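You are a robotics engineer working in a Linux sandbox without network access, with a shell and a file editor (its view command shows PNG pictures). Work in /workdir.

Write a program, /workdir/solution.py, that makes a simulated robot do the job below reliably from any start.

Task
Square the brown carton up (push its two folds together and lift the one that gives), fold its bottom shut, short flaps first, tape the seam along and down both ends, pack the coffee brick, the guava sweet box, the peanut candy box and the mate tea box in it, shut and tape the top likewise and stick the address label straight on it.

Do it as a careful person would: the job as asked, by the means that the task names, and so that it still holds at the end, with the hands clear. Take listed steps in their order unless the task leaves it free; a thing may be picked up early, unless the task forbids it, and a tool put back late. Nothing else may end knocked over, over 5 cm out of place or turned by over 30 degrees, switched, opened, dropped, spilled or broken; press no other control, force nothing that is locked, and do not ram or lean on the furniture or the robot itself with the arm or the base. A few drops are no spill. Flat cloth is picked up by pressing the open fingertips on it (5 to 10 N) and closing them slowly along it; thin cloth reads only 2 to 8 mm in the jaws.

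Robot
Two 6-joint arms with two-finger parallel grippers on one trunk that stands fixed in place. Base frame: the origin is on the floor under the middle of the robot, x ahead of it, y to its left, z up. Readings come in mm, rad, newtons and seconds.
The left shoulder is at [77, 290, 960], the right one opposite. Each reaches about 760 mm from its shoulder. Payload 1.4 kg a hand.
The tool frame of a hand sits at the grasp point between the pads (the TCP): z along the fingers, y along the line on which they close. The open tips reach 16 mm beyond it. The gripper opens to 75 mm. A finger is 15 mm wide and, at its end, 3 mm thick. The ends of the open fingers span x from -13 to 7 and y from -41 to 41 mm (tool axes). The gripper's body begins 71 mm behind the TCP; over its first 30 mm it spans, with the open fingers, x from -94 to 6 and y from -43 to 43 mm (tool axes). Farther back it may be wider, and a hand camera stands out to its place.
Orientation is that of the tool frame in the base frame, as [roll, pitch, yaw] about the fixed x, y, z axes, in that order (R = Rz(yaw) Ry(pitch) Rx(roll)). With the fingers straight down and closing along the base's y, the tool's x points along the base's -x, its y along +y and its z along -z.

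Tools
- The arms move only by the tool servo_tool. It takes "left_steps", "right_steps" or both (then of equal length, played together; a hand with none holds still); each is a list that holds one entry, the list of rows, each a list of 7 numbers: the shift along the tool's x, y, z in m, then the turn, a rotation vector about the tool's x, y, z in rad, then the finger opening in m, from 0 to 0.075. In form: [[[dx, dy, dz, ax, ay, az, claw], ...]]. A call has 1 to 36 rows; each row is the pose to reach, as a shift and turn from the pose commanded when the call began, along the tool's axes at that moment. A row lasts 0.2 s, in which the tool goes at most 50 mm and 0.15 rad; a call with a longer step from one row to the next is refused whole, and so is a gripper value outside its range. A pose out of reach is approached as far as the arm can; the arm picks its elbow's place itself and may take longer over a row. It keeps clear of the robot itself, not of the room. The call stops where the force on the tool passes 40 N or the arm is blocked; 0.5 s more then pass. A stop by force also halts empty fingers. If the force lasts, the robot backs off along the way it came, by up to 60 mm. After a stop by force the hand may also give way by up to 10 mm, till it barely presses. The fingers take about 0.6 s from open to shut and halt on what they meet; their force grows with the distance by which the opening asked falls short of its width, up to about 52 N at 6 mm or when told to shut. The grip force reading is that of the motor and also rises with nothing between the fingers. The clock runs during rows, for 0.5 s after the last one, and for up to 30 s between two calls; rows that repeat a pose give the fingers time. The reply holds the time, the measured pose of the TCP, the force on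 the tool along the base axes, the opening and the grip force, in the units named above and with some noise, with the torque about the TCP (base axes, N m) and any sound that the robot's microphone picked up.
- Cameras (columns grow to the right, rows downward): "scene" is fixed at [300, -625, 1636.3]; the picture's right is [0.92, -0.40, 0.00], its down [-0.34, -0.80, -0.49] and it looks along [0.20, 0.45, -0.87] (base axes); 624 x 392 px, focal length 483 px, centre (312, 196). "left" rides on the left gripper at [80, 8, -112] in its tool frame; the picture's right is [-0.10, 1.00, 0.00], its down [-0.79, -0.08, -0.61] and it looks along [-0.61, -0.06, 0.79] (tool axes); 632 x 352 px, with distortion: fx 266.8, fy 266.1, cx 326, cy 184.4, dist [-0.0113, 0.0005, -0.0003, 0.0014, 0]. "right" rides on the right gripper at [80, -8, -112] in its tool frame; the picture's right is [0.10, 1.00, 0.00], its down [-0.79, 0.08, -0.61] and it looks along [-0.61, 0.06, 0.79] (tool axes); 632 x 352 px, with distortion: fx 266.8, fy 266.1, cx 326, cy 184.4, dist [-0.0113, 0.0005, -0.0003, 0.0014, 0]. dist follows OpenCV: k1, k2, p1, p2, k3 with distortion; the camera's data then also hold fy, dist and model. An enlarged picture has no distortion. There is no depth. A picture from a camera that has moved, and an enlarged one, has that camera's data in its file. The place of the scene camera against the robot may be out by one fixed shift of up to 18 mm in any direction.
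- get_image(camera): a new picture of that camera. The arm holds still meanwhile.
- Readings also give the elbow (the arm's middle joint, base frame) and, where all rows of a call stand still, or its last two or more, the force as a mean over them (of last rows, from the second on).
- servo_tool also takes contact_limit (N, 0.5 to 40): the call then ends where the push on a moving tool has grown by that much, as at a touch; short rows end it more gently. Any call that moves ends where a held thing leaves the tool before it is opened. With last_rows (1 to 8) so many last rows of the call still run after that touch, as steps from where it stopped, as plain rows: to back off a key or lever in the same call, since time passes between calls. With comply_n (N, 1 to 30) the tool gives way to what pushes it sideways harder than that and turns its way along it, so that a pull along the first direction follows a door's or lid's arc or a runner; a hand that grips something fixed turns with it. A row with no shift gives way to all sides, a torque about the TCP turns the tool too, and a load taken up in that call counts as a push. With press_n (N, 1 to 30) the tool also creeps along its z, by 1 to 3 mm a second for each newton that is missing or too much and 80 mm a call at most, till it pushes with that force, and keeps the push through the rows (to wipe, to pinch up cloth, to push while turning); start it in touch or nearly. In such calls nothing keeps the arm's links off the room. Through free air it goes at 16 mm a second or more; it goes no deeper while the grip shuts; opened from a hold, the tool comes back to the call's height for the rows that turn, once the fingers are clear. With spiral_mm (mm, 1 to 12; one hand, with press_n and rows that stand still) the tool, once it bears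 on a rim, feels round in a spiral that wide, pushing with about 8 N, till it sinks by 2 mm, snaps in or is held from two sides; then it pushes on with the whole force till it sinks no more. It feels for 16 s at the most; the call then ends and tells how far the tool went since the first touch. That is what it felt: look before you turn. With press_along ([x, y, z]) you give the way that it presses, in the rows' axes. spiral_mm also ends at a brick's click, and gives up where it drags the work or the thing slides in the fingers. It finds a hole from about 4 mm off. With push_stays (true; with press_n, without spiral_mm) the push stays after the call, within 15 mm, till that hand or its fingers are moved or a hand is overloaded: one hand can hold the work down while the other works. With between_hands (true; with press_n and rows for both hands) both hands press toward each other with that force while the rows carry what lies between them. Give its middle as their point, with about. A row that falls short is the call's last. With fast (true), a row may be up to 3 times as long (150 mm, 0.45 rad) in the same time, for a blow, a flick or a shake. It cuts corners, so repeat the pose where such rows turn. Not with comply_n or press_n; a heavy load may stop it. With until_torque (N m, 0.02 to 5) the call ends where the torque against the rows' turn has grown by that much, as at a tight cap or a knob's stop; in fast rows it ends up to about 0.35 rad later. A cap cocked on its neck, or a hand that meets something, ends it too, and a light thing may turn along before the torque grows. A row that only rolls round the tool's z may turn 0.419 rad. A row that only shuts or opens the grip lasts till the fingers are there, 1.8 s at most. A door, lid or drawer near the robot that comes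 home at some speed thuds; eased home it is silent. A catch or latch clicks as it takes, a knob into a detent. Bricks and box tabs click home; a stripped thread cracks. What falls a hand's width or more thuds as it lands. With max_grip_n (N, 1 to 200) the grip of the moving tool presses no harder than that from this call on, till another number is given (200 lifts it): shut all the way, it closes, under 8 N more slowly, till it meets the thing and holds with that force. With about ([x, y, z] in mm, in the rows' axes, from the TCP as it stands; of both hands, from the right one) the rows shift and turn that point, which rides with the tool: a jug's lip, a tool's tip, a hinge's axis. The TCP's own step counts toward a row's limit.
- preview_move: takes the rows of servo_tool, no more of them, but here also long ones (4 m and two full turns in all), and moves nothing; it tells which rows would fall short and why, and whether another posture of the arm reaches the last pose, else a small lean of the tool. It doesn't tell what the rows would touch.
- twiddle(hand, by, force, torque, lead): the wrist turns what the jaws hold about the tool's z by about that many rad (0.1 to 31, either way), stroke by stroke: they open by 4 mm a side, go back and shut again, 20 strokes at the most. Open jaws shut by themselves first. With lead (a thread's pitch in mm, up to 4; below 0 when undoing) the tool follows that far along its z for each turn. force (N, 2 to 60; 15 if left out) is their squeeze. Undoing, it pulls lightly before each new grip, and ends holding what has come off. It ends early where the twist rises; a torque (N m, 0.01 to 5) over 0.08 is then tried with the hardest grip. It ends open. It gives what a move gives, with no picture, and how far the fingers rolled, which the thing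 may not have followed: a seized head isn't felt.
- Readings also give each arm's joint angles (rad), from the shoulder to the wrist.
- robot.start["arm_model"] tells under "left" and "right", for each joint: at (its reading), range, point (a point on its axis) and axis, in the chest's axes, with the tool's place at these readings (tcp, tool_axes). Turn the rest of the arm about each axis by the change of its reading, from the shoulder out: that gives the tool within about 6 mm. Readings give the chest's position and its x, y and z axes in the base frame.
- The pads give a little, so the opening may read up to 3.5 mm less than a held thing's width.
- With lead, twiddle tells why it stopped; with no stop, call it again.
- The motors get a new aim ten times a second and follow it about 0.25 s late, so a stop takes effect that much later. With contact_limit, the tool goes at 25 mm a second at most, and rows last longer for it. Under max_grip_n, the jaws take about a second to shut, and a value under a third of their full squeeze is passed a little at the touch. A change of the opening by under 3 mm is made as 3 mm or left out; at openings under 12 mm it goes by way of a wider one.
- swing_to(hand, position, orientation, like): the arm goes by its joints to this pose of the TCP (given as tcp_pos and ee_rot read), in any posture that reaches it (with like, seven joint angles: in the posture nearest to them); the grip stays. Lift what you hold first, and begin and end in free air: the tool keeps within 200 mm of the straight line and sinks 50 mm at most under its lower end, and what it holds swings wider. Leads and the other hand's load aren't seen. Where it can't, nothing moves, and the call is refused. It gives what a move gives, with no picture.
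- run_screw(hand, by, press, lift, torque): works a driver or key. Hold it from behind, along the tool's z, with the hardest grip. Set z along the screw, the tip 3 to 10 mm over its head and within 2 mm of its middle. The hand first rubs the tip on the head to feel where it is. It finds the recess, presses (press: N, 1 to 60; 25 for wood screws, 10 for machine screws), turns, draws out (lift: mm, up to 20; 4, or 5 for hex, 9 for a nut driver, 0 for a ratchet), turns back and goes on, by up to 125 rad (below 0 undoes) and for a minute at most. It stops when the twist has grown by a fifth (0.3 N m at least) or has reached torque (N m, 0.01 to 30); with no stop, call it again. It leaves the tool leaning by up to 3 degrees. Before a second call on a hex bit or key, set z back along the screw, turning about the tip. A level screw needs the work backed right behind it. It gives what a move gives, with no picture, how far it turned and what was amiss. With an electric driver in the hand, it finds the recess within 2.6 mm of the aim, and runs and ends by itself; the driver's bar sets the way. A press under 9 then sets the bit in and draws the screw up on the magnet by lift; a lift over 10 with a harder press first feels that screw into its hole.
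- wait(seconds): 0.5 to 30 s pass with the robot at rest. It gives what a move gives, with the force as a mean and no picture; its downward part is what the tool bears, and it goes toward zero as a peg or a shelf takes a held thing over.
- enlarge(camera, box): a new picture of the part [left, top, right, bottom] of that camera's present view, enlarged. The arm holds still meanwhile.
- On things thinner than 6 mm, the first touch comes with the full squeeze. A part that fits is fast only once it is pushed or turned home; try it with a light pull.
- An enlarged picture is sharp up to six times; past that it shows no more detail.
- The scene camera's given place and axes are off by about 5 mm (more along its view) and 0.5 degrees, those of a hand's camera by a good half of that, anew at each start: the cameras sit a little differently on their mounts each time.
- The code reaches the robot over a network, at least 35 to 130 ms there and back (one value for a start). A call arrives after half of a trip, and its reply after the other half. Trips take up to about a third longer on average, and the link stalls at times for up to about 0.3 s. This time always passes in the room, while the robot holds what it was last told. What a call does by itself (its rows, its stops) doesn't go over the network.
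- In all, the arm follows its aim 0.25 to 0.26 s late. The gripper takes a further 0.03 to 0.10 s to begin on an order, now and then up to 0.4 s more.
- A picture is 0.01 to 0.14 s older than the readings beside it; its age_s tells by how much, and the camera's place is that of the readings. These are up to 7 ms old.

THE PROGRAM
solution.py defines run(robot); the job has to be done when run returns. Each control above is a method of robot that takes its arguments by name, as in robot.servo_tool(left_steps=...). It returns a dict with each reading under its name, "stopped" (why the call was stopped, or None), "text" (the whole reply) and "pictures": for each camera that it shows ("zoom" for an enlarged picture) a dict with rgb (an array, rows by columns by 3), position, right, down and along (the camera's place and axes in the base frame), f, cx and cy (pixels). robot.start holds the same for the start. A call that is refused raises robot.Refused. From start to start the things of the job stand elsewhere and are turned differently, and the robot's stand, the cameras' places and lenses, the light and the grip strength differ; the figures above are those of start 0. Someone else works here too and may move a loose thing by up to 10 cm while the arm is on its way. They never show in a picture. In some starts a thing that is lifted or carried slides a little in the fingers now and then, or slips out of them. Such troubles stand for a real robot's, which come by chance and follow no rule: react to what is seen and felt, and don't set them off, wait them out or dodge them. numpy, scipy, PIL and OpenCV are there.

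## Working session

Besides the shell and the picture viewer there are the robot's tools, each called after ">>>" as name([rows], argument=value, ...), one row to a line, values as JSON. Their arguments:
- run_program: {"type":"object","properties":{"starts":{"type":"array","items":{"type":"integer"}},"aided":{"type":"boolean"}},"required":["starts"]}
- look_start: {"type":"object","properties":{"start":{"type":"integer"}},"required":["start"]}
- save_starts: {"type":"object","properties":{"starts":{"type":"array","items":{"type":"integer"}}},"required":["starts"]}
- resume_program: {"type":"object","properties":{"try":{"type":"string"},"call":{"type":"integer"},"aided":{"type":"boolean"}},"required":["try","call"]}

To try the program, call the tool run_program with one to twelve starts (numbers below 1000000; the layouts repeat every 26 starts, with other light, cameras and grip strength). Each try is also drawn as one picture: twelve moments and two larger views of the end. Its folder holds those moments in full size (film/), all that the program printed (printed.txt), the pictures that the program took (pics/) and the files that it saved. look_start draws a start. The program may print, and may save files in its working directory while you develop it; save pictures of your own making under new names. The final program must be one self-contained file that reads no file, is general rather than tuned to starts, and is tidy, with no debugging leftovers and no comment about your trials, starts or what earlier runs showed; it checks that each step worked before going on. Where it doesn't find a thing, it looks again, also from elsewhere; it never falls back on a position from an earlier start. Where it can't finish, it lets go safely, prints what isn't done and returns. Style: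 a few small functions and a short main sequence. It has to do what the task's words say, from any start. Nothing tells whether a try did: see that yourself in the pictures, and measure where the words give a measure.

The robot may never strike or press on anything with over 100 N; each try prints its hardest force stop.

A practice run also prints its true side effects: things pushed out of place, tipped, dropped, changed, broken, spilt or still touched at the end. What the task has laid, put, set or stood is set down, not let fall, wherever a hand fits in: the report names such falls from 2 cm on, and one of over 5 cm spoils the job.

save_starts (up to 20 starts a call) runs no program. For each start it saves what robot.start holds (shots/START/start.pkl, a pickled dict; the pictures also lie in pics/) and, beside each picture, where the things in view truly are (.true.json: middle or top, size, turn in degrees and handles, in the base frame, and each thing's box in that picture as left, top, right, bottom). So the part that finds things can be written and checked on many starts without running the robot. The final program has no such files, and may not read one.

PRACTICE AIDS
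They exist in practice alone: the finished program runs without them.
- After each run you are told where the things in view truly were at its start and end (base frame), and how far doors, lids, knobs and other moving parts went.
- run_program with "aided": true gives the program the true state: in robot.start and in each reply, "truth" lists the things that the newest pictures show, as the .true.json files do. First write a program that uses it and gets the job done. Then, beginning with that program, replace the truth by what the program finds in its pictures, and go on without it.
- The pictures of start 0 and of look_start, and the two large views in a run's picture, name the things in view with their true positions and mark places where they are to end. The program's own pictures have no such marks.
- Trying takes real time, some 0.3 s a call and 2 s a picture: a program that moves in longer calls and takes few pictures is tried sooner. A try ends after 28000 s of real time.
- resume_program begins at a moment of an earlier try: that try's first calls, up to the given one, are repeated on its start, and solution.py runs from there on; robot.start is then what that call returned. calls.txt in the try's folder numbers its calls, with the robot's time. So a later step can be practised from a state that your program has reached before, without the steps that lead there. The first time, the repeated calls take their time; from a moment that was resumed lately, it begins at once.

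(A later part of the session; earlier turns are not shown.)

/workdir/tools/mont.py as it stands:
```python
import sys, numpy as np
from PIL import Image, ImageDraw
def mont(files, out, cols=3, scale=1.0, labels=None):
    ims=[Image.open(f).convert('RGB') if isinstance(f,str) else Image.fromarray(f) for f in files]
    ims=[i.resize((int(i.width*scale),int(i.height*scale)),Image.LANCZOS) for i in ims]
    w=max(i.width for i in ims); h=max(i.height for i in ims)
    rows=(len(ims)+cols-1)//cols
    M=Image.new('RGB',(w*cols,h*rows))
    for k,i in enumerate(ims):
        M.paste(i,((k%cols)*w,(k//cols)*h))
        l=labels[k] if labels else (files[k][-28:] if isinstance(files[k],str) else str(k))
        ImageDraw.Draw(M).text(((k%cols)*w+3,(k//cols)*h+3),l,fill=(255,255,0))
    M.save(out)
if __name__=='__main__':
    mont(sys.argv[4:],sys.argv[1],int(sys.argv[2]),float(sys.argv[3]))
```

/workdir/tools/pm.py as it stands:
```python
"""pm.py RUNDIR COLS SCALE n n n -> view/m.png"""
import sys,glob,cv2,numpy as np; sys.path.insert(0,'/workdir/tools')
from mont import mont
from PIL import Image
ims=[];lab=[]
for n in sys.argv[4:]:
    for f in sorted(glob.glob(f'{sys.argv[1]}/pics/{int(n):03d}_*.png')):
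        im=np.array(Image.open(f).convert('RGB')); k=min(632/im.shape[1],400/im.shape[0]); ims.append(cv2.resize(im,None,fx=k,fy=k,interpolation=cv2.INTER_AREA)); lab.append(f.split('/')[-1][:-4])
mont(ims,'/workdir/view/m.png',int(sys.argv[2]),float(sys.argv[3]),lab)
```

>>> run_program(starts=[202,183,185,187,189,191,193])

```text
start 202: the program ran to its end; ended at 1312 s after 587 calls; force stops 0; side effects: none; picture: runs/133_start202/film.png
truly, at the start (base frame, mm): brown carton middle [459.0, -157.0, 742.0], turned -88.0 degrees; coffee brick middle [355.0, 13.0, 764.0], turned 12.0 degrees; brown carton inside top [415.0, -159.0, 818.0], turned -88.0 degrees; guava sweet box middle [454.0, 30.0, 761.0], turned 7.0 degrees; peanut candy box middle [341.0, 98.0, 763.0], turned 9.0 degrees; mate tea box middle [439.0, 115.0, 764.0], turned 13.0 degrees; address label middle [574.0, 86.0, 815.0], turned -79.0 degrees; pantry tray middle [397.0, 64.0, 746.0], turned 10.0 degrees; brown carton left bottom flap middle [374.0, -135.0, 748.0], turned to 0.0 degrees (shut 90.0, open 0.0); brown carton front bottom flap middle [370.0, -160.0, 742.0], turned to 0.0 degrees (shut 90.0, open 0.0); brown carton left wall middle [458.0, -132.0, 748.0], turned to 2.0 degrees (shut 90.0, open 0.0); brown carton back bottom flap middle [375.0, -310.0, 751.0], turned to 0.0 degrees (shut 90.0, open 0.0); brown carton right bottom flap middle [380.0, -335.0, 744.0], turned to -0.0 degrees (shut 90.0, open 0.0); brown carton back wall middle [464.0, -307.0, 751.0], turned to 178.0 degrees (shut 90.0, open 0.0); label feeder middle [607.0, 92.0, 777.0], turned -79.0 degrees; brown carton left top flap middle [543.0, -129.0, 748.0], turned to 0.0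 degrees (shut 90.0, open 0.0)
truly, at the end (base frame, mm): brown carton middle [476.0, -153.0, 792.0], turned -47.0 degrees; address label middle [399.0, -232.0, 845.0], turned -135.0 degrees; brown carton back wall middle [364.0, -258.0, 792.0], turned to 90.5 degrees (shut 90.0, open 0.0); brown carton back top flap middle [392.0, -232.0, 843.0], turned to 90.3 degrees (shut 90.0, open 0.0); brown carton right top flap middle [463.0, -253.0, 839.0], turned to 89.9 degrees (shut 90.0, open 0.0); red tape gun middle [498.0, -541.0, 769.0], turned 9.0 degrees; brown carton right wall middle [489.0, -281.0, 792.0], turned to 89.5 degrees (shut 90.0, open 0.0); brown carton front top flap middle [448.0, -179.0, 843.0], turned to 90.2 degrees (shut 90.0, open 0.0)
truly, parts that move: brown carton left bottom flap turns from 90 (shut) to 0 (open) degrees: 0 at the start, -1.4 to 124.8 on the way, 89.8 at the end; brown carton front bottom flap turns from 90 (shut) to 0 (open) degrees: 0 at the start, -1.5 to 90.3 on the way, 90.2 at the end; brown carton left wall turns from 90 (shut) to 0 (open) degrees: 2 at the start, 2 to 135 on the way, 89.5 at the end; brown carton back bottom flap turns from 90 (shut) to 0 (open) degrees: 0 at the start, -12 to 90.3 on the way, 90 at the end; brown carton right bottom flap turns from 90 (shut) to 0 (open) degrees: -0 at the start, -0.3 to 129.8 on the way, 89.7 at the end; brown carton back wall turns from 90 (shut) to 0 (open) degrees: 178 at the start, 45 to 178 on the way, 90.5 at the end; brown carton left top flap turns from 90 (shut) to 0 (open) degrees: 0 at the start, 0 to 111.6 on the way, 89.9 at the end; brown carton right wall turns from 90 (shut) to 0 (open) degrees: 2 at the start, 2 to 135 on the way, 89.5 at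 the end

start 183: the program ran to its end; ended at 1413 s after 643 calls; force stops 0; side effects: none; picture: runs/133_start183/film.png
truly, at the start (base frame, mm): brown carton middle [426.0, -95.0, 742.0], turned -87.0 degrees; coffee brick middle [372.0, 210.0, 764.0], turned -88.0 degrees; brown carton inside top [382.0, -97.0, 818.0], turned -87.0 degrees; guava sweet box middle [372.0, 110.0, 761.0], turned -93.0 degrees; peanut candy box middle [458.0, 210.0, 763.0], turned -91.0 degrees; mate tea box middle [458.0, 110.0, 764.0], turned -87.0 degrees; address label middle [570.0, 156.0, 815.0], turned -80.0 degrees; brown carton left bottom flap middle [340.0, -74.0, 748.0], turned to 0.0 degrees (shut 90.0, open 0.0); brown carton front bottom flap middle [338.0, -100.0, 742.0], turned to 0.0 degrees (shut 90.0, open 0.0); pantry tray middle [415.0, 160.0, 746.0], turned -90.0 degrees; brown carton left wall middle [425.0, -70.0, 748.0], turned to 2.0 degrees (shut 90.0, open 0.0); brown carton back bottom flap middle [345.0, -249.0, 751.0], turned to 0.0 degrees (shut 90.0, open 0.0); brown carton back wall middle [434.0, -245.0, 751.0], turned to 178.0 degrees (shut 90.0, open 0.0); brown carton right bottom flap middle [350.0, -274.0, 744.0], turned to -0.0 degrees (shut 90.0, open 0.0); brown carton left top flap middle [510.0, -66.0, 748.0], turned to 0.0 degrees (shut 90.0, open 0.0); brown carton front top flap middle [515.0, -90.0, 742.0], turned to 0.0 degrees (shut 90.0, open 0.0)
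truly, at the end (base frame, mm): brown carton middle [482.0, -164.0, 792.0], turned -49.0 degrees; address label middle [403.0, -239.0, 845.0], turned -138.0 degrees; brown carton back wall middle [366.0, -266.0, 792.0], turned to 90.4 degrees (shut 90.0, open 0.0); brown carton back top flap middle [395.0, -241.0, 843.0], turned to 90.2 degrees (shut 90.0, open 0.0); brown carton right top flap middle [466.0, -263.0, 839.0], turned to 89.9 degrees (shut 90.0, open 0.0); red tape gun middle [493.0, -435.0, 769.0], turned 9.0 degrees; brown carton back bottom flap middle [395.0, -241.0, 742.0], turned to 90.0 degrees (shut 90.0, open 0.0); brown carton right wall middle [491.0, -292.0, 792.0], turned to 89.6 degrees (shut 90.0, open 0.0); brown carton left top flap middle [382.0, -167.0, 839.0], turned to 89.9 degrees (shut 90.0, open 0.0); brown carton front top flap middle [453.0, -189.0, 843.0], turned to 90.2 degrees (shut 90.0, open 0.0); brown carton left wall middle [357.0, -138.0, 792.0], turned to 89.6 degrees (shut 90.0, open 0.0); pantry tray middle [415.0, 160.0, 746.0], turned -90.0 degrees
truly, parts that move: brown carton left bottom flap turns from 90 (shut) to 0 (open) degrees: 0 at the start, 0 to 128.3 on the way, 89.7 at the end; brown carton front bottom flap turns from 90 (shut) to 0 (open) degrees: 0 at the start, -1.5 to 90.3 on the way, 90 at the end; brown carton left wall turns from 90 (shut) to 0 (open) degrees: 2 at the start, 2 to 135 on the way, 89.6 at the end; brown carton back bottom flap turns from 90 (shut) to 0 (open) degrees: 0 at the start, -11.8 to 90.3 on the way, 90 at the end; brown carton back wall turns from 90 (shut) to 0 (open) degrees: 178 at the start, 45 to 178 on the way, 90.4 at the end; brown carton right bottom flap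 turns from 90 (shut) to 0 (open) degrees: -0 at the start, -0.5 to 132.6 on the way, 89.8 at the end; brown carton left top flap turns from 90 (shut) to 0 (open) degrees: 0 at the start, 0 to 112.9 on the way, 89.9 at the end; brown carton front top flap turns from 90 (shut) to 0 (open) degrees: 0 at the start, -15 to 90.3 on the way, 90.2 at the end

start 185: the program ran to its end; ended at 1841 s after 854 calls; force stops 7, the hardest at 70 N; side effects: none; picture: runs/133_start185/film.png
truly, at the start (base frame, mm): brown carton middle [510.0, -150.0, 742.0], turned -90.0 degrees; coffee brick middle [400.0, 189.0, 764.0], turned -79.0 degrees; brown carton inside top [465.0, -150.0, 818.0], turned -90.0 degrees; guava sweet box middle [417.0, 90.0, 761.0], turned -84.0 degrees; peanut candy box middle [485.0, 203.0, 763.0], turned -82.0 degrees; mate tea box middle [502.0, 105.0, 764.0], turned -78.0 degrees; address label middle [622.0, 100.0, 815.0], turned -90.0 degrees; brown carton left bottom flap middle [425.0, -125.0, 748.0], turned to 0.0 degrees (shut 90.0, open 0.0); brown carton front bottom flap middle [421.0, -150.0, 742.0], turned to 0.0 degrees (shut 90.0, open 0.0); brown carton left wall middle [510.0, -125.0, 748.0], turned to 2.0 degrees (shut 90.0, open 0.0); brown carton back bottom flap middle [421.0, -300.0, 751.0], turned to 0.0 degrees (shut 90.0, open 0.0); brown carton back wall middle [510.0, -300.0, 751.0], turned to 178.0 degrees (shut 90.0, open 0.0); brown carton left top flap middle [595.0, -125.0, 748.0], turned to 0.0 degrees (shut 90.0, open 0.0); brown carton front top flap middle [599.0, -150.0, 742.0], turned to 0.0 degrees (shut 90.0, open 0.0); pantry tray middle [451.0, 147.0, 746.0], turned -81.0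 degrees; brown carton back top flap middle [599.0, -300.0, 751.0], turned to 0.0 degrees (shut 90.0, open 0.0)
truly, at the end (base frame, mm): brown carton middle [509.0, -59.0, 107.0], turned -90.0 degrees; coffee brick middle [403.0, 190.0, 764.0], turned -78.0 degrees; brown carton inside top [455.0, -59.0, 36.0], turned -90.0 degrees; guava sweet box middle [430.0, 101.0, 761.0], turned -71.0 degrees; peanut candy box middle [487.0, 205.0, 763.0], turned -81.0 degrees; mate tea box middle [505.0, 107.0, 764.0], turned -77.0 degrees; address label middle [622.0, 100.0, 815.0], turned -90.0 degrees
truly, parts that move: brown carton left bottom flap turns from 90 (shut) to 0 (open) degrees: 0 at the start, 0 to 130.5 on the way, 89.6 at the end; brown carton front bottom flap turns from 90 (shut) to 0 (open) degrees: 0 at the start, -1.5 to 90.3 on the way, 88.4 at the end; brown carton left wall turns from 90 (shut) to 0 (open) degrees: 2 at the start, 2 to 135 on the way, 89.4 at the end; brown carton back bottom flap turns from 90 (shut) to 0 (open) degrees: 0 at the start, -11.9 to 90.3 on the way, 88.5 at the end; brown carton back wall turns from 90 (shut) to 0 (open) degrees: 178 at the start, 45 to 178 on the way, 90.7 at the end; brown carton left top flap turns from 90 (shut) to 0 (open) degrees: 0 at the start, 0 to 11.4 on the way, 1.4 at the end; brown carton front top flap turns from 90 (shut) to 0 (open) degrees: 0 at the start, -10.4 to 1.6 on the way, -1.7 at the end; brown carton back top flap turns from 90 (shut) to 0 (open) degrees: 0 at the start, -4.7 to 5.9 on the way, 1.3 at the end
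Once more, as the tape gun slipped out of the fingers.
Stopped, as the right arm was stopped on its way. Not done: tape its bottom, turn it over, pack the goods, fold its top shut, tape its top, put the tape gun back, stick the label on

start 187: the program ran to its end; ended at 1449 s after 630 calls; force stops 0; side effects: none; picture: runs/133_start187/film.png
truly, at the start (base frame, mm): brown carton middle [428.0, -220.0, 742.0], turned -88.0 degrees; coffee brick middle [322.0, 60.0, 764.0], turned -88.0 degrees; brown carton inside top [383.0, -222.0, 818.0], turned -88.0 degrees; guava sweet box middle [322.0, -40.0, 761.0], turned -93.0 degrees; peanut candy box middle [408.0, 60.0, 763.0], turned -91.0 degrees; mate tea box middle [408.0, -40.0, 764.0], turned -87.0 degrees; address label middle [522.0, 0.0, 815.0], turned -90.0 degrees; brown carton left bottom flap middle [342.0, -198.0, 748.0], turned to 0.0 degrees (shut 90.0, open 0.0); brown carton front bottom flap middle [339.0, -224.0, 742.0], turned to 0.0 degrees (shut 90.0, open 0.0); brown carton left wall middle [427.0, -195.0, 748.0], turned to 2.0 degrees (shut 90.0, open 0.0); brown carton back bottom flap middle [344.0, -373.0, 751.0], turned to 0.0 degrees (shut 90.0, open 0.0); brown carton right bottom flap middle [349.0, -398.0, 744.0], turned to -0.0 degrees (shut 90.0, open 0.0); brown carton back wall middle [433.0, -370.0, 751.0], turned to 178.0 degrees (shut 90.0, open 0.0); brown carton left top flap middle [512.0, -192.0, 748.0], turned to 0.0 degrees (shut 90.0, open 0.0); brown carton front top flap middle [516.0, -217.0, 742.0], turned to 0.0 degrees (shut 90.0, open 0.0); brown carton back top flap middle [522.0, -367.0, 751.0], turned to 0.0 degrees (shut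 90.0, open 0.0)
truly, at the end (base frame, mm): brown carton middle [482.0, -184.0, 792.0], turned -47.0 degrees; address label middle [404.0, -260.0, 845.0], turned -138.0 degrees; brown carton back wall middle [369.0, -289.0, 792.0], turned to 90.4 degrees (shut 90.0, open 0.0); brown carton back top flap middle [397.0, -263.0, 843.0], turned to 90.2 degrees (shut 90.0, open 0.0); red tape gun middle [436.0, -601.0, 769.0], turned -1.0 degrees; brown carton right top flap middle [469.0, -283.0, 839.0], turned to 89.9 degrees (shut 90.0, open 0.0); brown carton left top flap middle [382.0, -190.0, 839.0], turned to 89.9 degrees (shut 90.0, open 0.0); brown carton right wall middle [495.0, -311.0, 792.0], turned to 89.6 degrees (shut 90.0, open 0.0); brown carton front top flap middle [454.0, -210.0, 843.0], turned to 90.2 degrees (shut 90.0, open 0.0); brown carton left wall middle [356.0, -162.0, 792.0], turned to 89.6 degrees (shut 90.0, open 0.0)
truly, parts that move: brown carton left bottom flap turns from 90 (shut) to 0 (open) degrees: 0 at the start, 0 to 126.1 on the way, 89.7 at the end; brown carton front bottom flap turns from 90 (shut) to 0 (open) degrees: 0 at the start, -1.5 to 90.3 on the way, 90 at the end; brown carton left wall turns from 90 (shut) to 0 (open) degrees: 2 at the start, 2 to 135 on the way, 89.6 at the end; brown carton back bottom flap turns from 90 (shut) to 0 (open) degrees: 0 at the start, -12 to 90.3 on the way, 90 at the end; brown carton right bottom flap turns from 90 (shut) to 0 (open) degrees: -0 at the start, -0.1 to 132.8 on the way, 89.7 at the end; brown carton back wall turns from 90 (shut) to 0 (open) degrees: 178 at the start, 45 to 178 on the way, 90.4 at the end; brown carton left top flap turns from 90 (shut) to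 0 (open) degrees: 0 at the start, -0.8 to 112.1 on the way, 89.9 at the end; brown carton front top flap turns from 90 (shut) to 0 (open) degrees: 0 at the start, -13.9 to 90.3 on the way, 90.2 at the end
Once more, as the tape gun slipped out of the fingers.

start 189: the program ran to its end; ended at 1292 s after 566 calls; force stops 0; side effects: none; picture: runs/133_start189/film.png
truly, at the start (base frame, mm): brown carton middle [378.0, -209.0, 742.0], turned -103.0 degrees; coffee brick middle [417.0, 106.0, 764.0], turned -175.0 degrees; brown carton inside top [335.0, -199.0, 818.0], turned -103.0 degrees; guava sweet box middle [317.0, 100.0, 761.0], turned 180.0 degrees; peanut candy box middle [422.0, 20.0, 763.0], turned -178.0 degrees; mate tea box middle [322.0, 14.0, 764.0], turned -174.0 degrees; address label middle [527.0, 51.0, 815.0], turned -86.0 degrees; brown carton left bottom flap middle [301.0, -166.0, 748.0], turned to 0.0 degrees (shut 90.0, open 0.0); brown carton front bottom flap middle [292.0, -189.0, 742.0], turned to 0.0 degrees (shut 90.0, open 0.0); brown carton left wall middle [384.0, -185.0, 748.0], turned to 2.0 degrees (shut 90.0, open 0.0); brown carton back bottom flap middle [258.0, -335.0, 751.0], turned to 0.0 degrees (shut 90.0, open 0.0); brown carton back wall middle [344.0, -355.0, 751.0], turned to 178.0 degrees (shut 90.0, open 0.0); brown carton left top flap middle [467.0, -204.0, 748.0], turned to 0.0 degrees (shut 90.0, open 0.0); brown carton front top flap middle [465.0, -229.0, 742.0], turned to 0.0 degrees (shut 90.0, open 0.0); brown carton back top flap middle [431.0, -375.0, 751.0], turned to 0.0 degrees (shut 90.0, open 0.0); red tape gun middle [434.0, -537.0, 769.0], turned -9.0 degrees
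truly, at the end (base frame, mm): brown carton middle [479.0, -160.0, 792.0], turned -48.0 degrees; address label middle [402.0, -234.0, 845.0], turned -140.0 degrees; red tape gun middle [433.0, -537.0, 769.0], turned -9.0 degrees; brown carton back wall middle [366.0, -264.0, 792.0], turned to 90.6 degrees (shut 90.0, open 0.0); brown carton back top flap middle [394.0, -238.0, 843.0], turned to 90.3 degrees (shut 90.0, open 0.0); brown carton right top flap middle [465.0, -260.0, 839.0], turned to 90.0 degrees (shut 90.0, open 0.0); brown carton back bottom flap middle [394.0, -238.0, 742.0], turned to 90.0 degrees (shut 90.0, open 0.0); brown carton right wall middle [490.0, -288.0, 792.0], turned to 89.4 degrees (shut 90.0, open 0.0); brown carton left top flap middle [380.0, -164.0, 839.0], turned to 90.0 degrees (shut 90.0, open 0.0); brown carton front top flap middle [451.0, -186.0, 843.0], turned to 90.2 degrees (shut 90.0, open 0.0); brown carton left wall middle [354.0, -136.0, 792.0], turned to 89.4 degrees (shut 90.0, open 0.0); brown carton front bottom flap middle [451.0, -186.0, 742.0], turned to 90.0 degrees (shut 90.0, open 0.0)
truly, parts that move: brown carton left bottom flap turns from 90 (shut) to 0 (open) degrees: 0 at the start, 0 to 126.8 on the way, 89.7 at the end; brown carton front bottom flap turns from 90 (shut) to 0 (open) degrees: 0 at the start, -1.5 to 90.3 on the way, 90 at the end; brown carton left wall turns from 90 (shut) to 0 (open) degrees: 2 at the start, 2 to 135 on the way, 89.4 at the end; brown carton back bottom flap turns from 90 (shut) to 0 (open) degrees: 0 at the start, -12.1 to 90.3 on the way, 90 at the end; brown carton back wall turns from 90 (shut) to 0 (open) degrees: 178 at the start, 45 to 178 on the way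, 90.6 at the end; brown carton left top flap turns from 90 (shut) to 0 (open) degrees: 0 at the start, -3.1 to 110.8 on the way, 90 at the end; brown carton front top flap turns from 90 (shut) to 0 (open) degrees: 0 at the start, -13.8 to 90.3 on the way, 90.2 at the end; brown carton back top flap turns from 90 (shut) to 0 (open) degrees: 0 at the start, -2.9 to 90.3 on the way, 90.3 at the end

start 191: the program ran to its end; ended at 1328 s after 574 calls; force stops 0; side effects: none; picture: runs/133_start191/film.png
truly, at the start (base frame, mm): brown carton middle [460.0, -200.0, 742.0], turned -90.0 degrees; coffee brick middle [460.0, -15.0, 764.0], turned 89.0 degrees; brown carton inside top [415.0, -200.0, 818.0], turned -90.0 degrees; guava sweet box middle [466.0, 85.0, 761.0], turned 84.0 degrees; peanut candy box middle [375.0, -11.0, 763.0], turned 86.0 degrees; mate tea box middle [380.0, 89.0, 764.0], turned 90.0 degrees; address label middle [572.0, 50.0, 815.0], turned -90.0 degrees; brown carton left bottom flap middle [375.0, -175.0, 748.0], turned to 0.0 degrees (shut 90.0, open 0.0); brown carton front bottom flap middle [371.0, -200.0, 742.0], turned to 0.0 degrees (shut 90.0, open 0.0); brown carton left wall middle [460.0, -175.0, 748.0], turned to 2.0 degrees (shut 90.0, open 0.0); brown carton back bottom flap middle [371.0, -350.0, 751.0], turned to 0.0 degrees (shut 90.0, open 0.0); brown carton back wall middle [460.0, -350.0, 751.0], turned to 178.0 degrees (shut 90.0, open 0.0); brown carton left top flap middle [545.0, -175.0, 748.0], turned to 0.0 degrees (shut 90.0, open 0.0); brown carton front top flap middle [549.0, -200.0, 742.0], turned to 0.0 degrees (shut 90.0, open 0.0); brown carton back top flap middle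 [549.0, -350.0, 751.0], turned to 0.0 degrees (shut 90.0, open 0.0); pantry tray middle [420.0, 37.0, 746.0], turned 87.0 degrees
truly, at the end (base frame, mm): brown carton middle [482.0, -169.0, 792.0], turned -48.0 degrees; address label middle [402.0, -240.0, 845.0], turned -140.0 degrees; brown carton back wall middle [368.0, -272.0, 792.0], turned to 90.4 degrees (shut 90.0, open 0.0); brown carton back top flap middle [397.0, -246.0, 843.0], turned to 90.3 degrees (shut 90.0, open 0.0); red tape gun middle [483.0, -549.0, 769.0], turned -2.0 degrees; brown carton right top flap middle [468.0, -268.0, 839.0], turned to 89.9 degrees (shut 90.0, open 0.0); brown carton back bottom flap middle [397.0, -246.0, 742.0], turned to 90.0 degrees (shut 90.0, open 0.0); brown carton left top flap middle [383.0, -172.0, 839.0], turned to 89.9 degrees (shut 90.0, open 0.0); brown carton right wall middle [493.0, -296.0, 792.0], turned to 89.6 degrees (shut 90.0, open 0.0); brown carton front top flap middle [454.0, -194.0, 843.0], turned to 90.2 degrees (shut 90.0, open 0.0); brown carton left wall middle [357.0, -144.0, 792.0], turned to 89.6 degrees (shut 90.0, open 0.0)
truly, parts that move: brown carton left bottom flap turns from 90 (shut) to 0 (open) degrees: 0 at the start, -1.4 to 126.6 on the way, 89.7 at the end; brown carton front bottom flap turns from 90 (shut) to 0 (open) degrees: 0 at the start, -1.5 to 90.3 on the way, 90 at the end; brown carton left wall turns from 90 (shut) to 0 (open) degrees: 2 at the start, 2 to 135 on the way, 89.6 at the end; brown carton back bottom flap turns from 90 (shut) to 0 (open) degrees: 0 at the start, -12 to 90.3 on the way, 90 at the end; brown carton back wall turns from 90 (shut) to 0 (open) degrees: 178 at the start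, 45 to 178 on the way, 90.4 at the end; brown carton left top flap turns from 90 (shut) to 0 (open) degrees: 0 at the start, -1.4 to 112.8 on the way, 89.9 at the end; brown carton front top flap turns from 90 (shut) to 0 (open) degrees: 0 at the start, -14.6 to 90.3 on the way, 90.2 at the end; brown carton back top flap turns from 90 (shut) to 0 (open) degrees: 0 at the start, -2 to 90.3 on the way, 90.3 at the end

start 193: the program ran to its end; ended at 1321 s after 590 calls; force stops 0; side effects: none; picture: runs/133_start193/film.png
truly, at the start (base frame, mm): brown carton middle [398.0, -199.0, 742.0], turned -88.0 degrees; coffee brick middle [399.0, -22.0, 764.0], turned 83.0 degrees; brown carton inside top [353.0, -201.0, 818.0], turned -88.0 degrees; guava sweet box middle [416.0, 77.0, 761.0], turned 78.0 degrees; peanut candy box middle [314.0, -8.0, 763.0], turned 80.0 degrees; mate tea box middle [331.0, 91.0, 764.0], turned 84.0 degrees; address label middle [522.0, 50.0, 815.0], turned -90.0 degrees; brown carton left bottom flap middle [312.0, -177.0, 748.0], turned to 0.0 degrees (shut 90.0, open 0.0); brown carton front bottom flap middle [309.0, -202.0, 742.0], turned to 0.0 degrees (shut 90.0, open 0.0); brown carton left wall middle [397.0, -174.0, 748.0], turned to 2.0 degrees (shut 90.0, open 0.0); brown carton back bottom flap middle [313.0, -352.0, 751.0], turned to 0.0 degrees (shut 90.0, open 0.0); brown carton back wall middle [402.0, -349.0, 751.0], turned to 178.0 degrees (shut 90.0, open 0.0); brown carton left top flap middle [482.0, -172.0, 748.0], turned to 0.0 degrees (shut 90.0, open 0.0); brown carton front top flap middle [486.0, -197.0, 742.0], turned to 0.0 degrees (shut 90.0, open 0.0); brown carton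 back top flap middle [491.0, -347.0, 751.0], turned to 0.0 degrees (shut 90.0, open 0.0); pantry tray middle [365.0, 34.0, 746.0], turned 81.0 degrees
truly, at the end (base frame, mm): brown carton middle [481.0, -182.0, 792.0], turned -51.0 degrees; address label middle [397.0, -250.0, 845.0], turned -143.0 degrees; red tape gun middle [405.0, -516.0, 769.0], turned 5.0 degrees; brown carton back wall middle [362.0, -279.0, 792.0], turned to 90.1 degrees (shut 90.0, open 0.0); brown carton back top flap middle [392.0, -255.0, 843.0], turned to 90.2 degrees (shut 90.0, open 0.0); brown carton right top flap middle [462.0, -280.0, 839.0], turned to 89.9 degrees (shut 90.0, open 0.0); brown carton back bottom flap middle [392.0, -255.0, 742.0], turned to 90.0 degrees (shut 90.0, open 0.0); brown carton left top flap middle [381.0, -181.0, 839.0], turned to 89.9 degrees (shut 90.0, open 0.0); brown carton right wall middle [486.0, -310.0, 792.0], turned to 89.9 degrees (shut 90.0, open 0.0); brown carton front top flap middle [452.0, -206.0, 843.0], turned to 90.2 degrees (shut 90.0, open 0.0); brown carton left wall middle [357.0, -152.0, 792.0], turned to 89.9 degrees (shut 90.0, open 0.0)
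truly, parts that move: brown carton left bottom flap turns from 90 (shut) to 0 (open) degrees: 0 at the start, 0 to 125 on the way, 89.7 at the end; brown carton front bottom flap turns from 90 (shut) to 0 (open) degrees: 0 at the start, -2 to 90.3 on the way, 90 at the end; brown carton left wall turns from 90 (shut) to 0 (open) degrees: 2 at the start, 2 to 135 on the way, 89.9 at the end; brown carton back bottom flap turns from 90 (shut) to 0 (open) degrees: 0 at the start, -11.9 to 90.3 on the way, 90 at the end; brown carton back wall turns from 90 (shut) to 0 (open) degrees: 178 at the start, 45 to 178 on the way, 90.1 at the end; brown carton left top flap turns from 90 (shut) to 0 (open) degrees: 0 at the start, -0.3 to 110.9 on the way, 89.9 at the end; brown carton front top flap turns from 90 (shut) to 0 (open) degrees: 0 at the start, -14.6 to 90.3 on the way, 90.2 at the end; brown carton back top flap turns from 90 (shut) to 0 (open) degrees: 0 at the start, -1.9 to 90.3 on the way, 90.2 at the end
```

View /workdir/runs/133_start185/film.png

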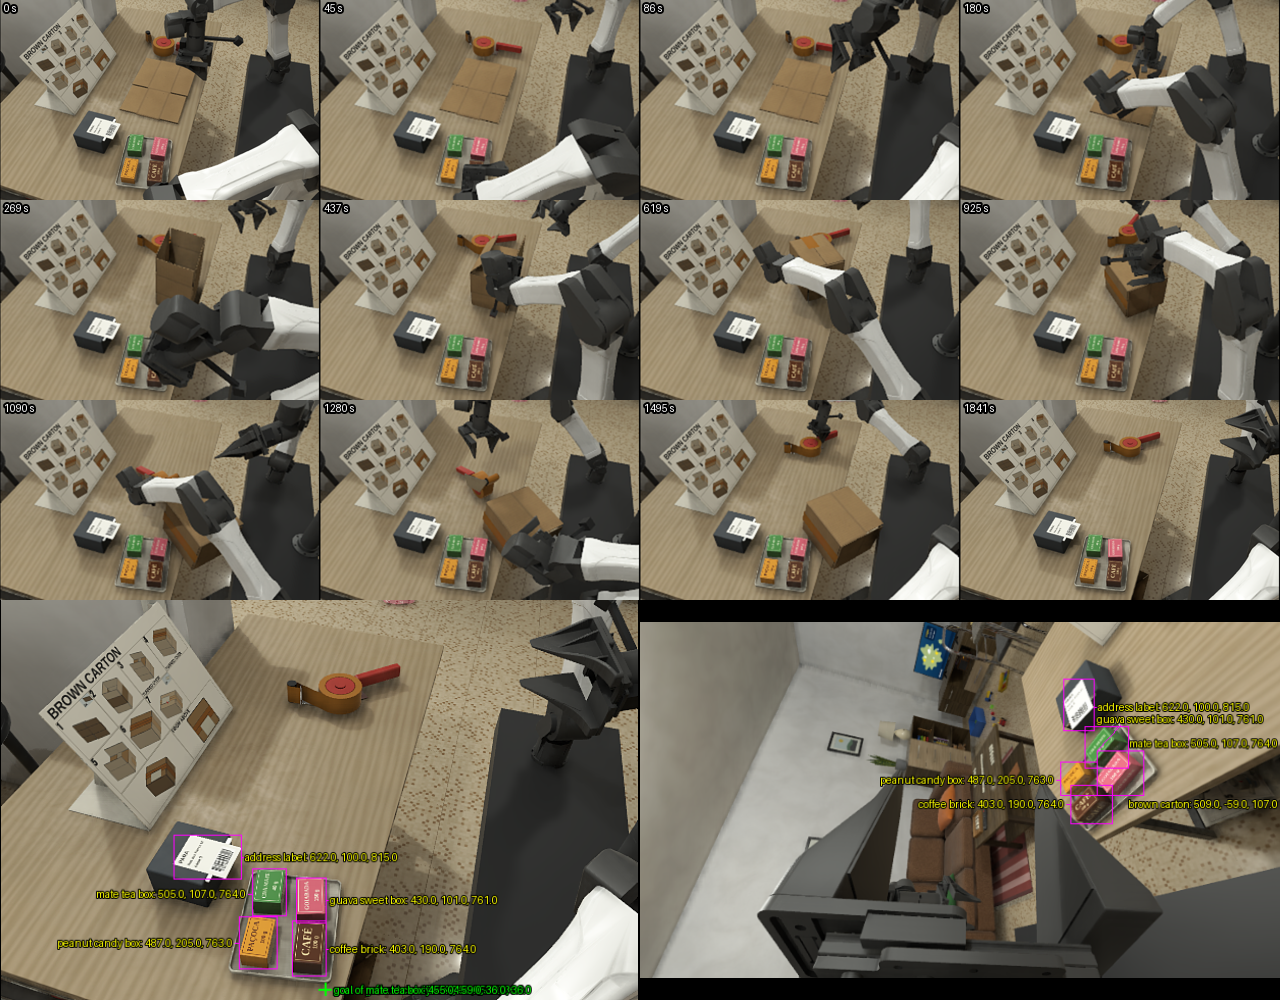

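```bash
cd /workdir; ls runs/133_start185/pics | grep png | awk -F_ '$1>=230' | sed 's/.png//; s/_right/r/; s/_left/l/; s/_zoom/z/; s/_scene/s/' | tr '\n' ' '; echo; grep swing_to runs/133_start185/calls.txt | awk '{printf "%s@%s ",$1,$2}'
```

```text
240l 241r 242z 245r 246z 258r 259z 267r 268z 270r 271z 331r 332z 335l 336r 337z 340l 341r 342z 344r 345z 359r 360z 369r 370z 372r 373z 429r 430z 432r 433z 436l 437r 438z 443l 444r 445z 449l 450r 451z 464r 465z 473r 474z 476r 477z 480r 481z 494r 495z 501r 502z 504r 505z 544r 545z 547r 548z 550r 551z 552l 553r 554s 556r 557z 561l 562r 563z 566l 567r 568z 572l 573r 574z 575l 576r 577s 583l 584r 585z 589r 590z 604r 605z 607r 608z 611r 612z 625r 626z 628r 629z 641r 642z 644r 645z 658r 659z 661r 662z 676r 677z 679r 680z 693r 694z 696r 697z 711r 712z 715r 716z 732r 733z 741r 742z 746r 747z 804r 805z 812l 813r 814z 822r 823z 827r 828z 876r 877z 883l 884r 885z 
1@0.8 3@3.6 345@740.8 362@779.0 364@781.0 366@790.3 369@793.6 372@798.1 374@800.4 376@802.8 378@807.6 381@813.2 410@935.6 413@938.8 462@1044.0 471@1059.8 726@1619.0 728@1620.7 730@1622.3 732@1623.9 734@1625.8 738@1637.1 761@1688.5 791@1745.2 797@1761.1 799@1762.7 801@1764.5 803@1766.1 805@1767.8 807@1769.7 829@1816.7 831@1818.3 834@1821.3 836@1823.5 844@1836.8 
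```

```bash
cd /workdir && python3 tools/pm.py runs/133_start185 4 0.62 242 267 332 335 336 337 340 342 369 370 430 436 437 438 443 444 449 451 501 502
```

```text
(no output)
```

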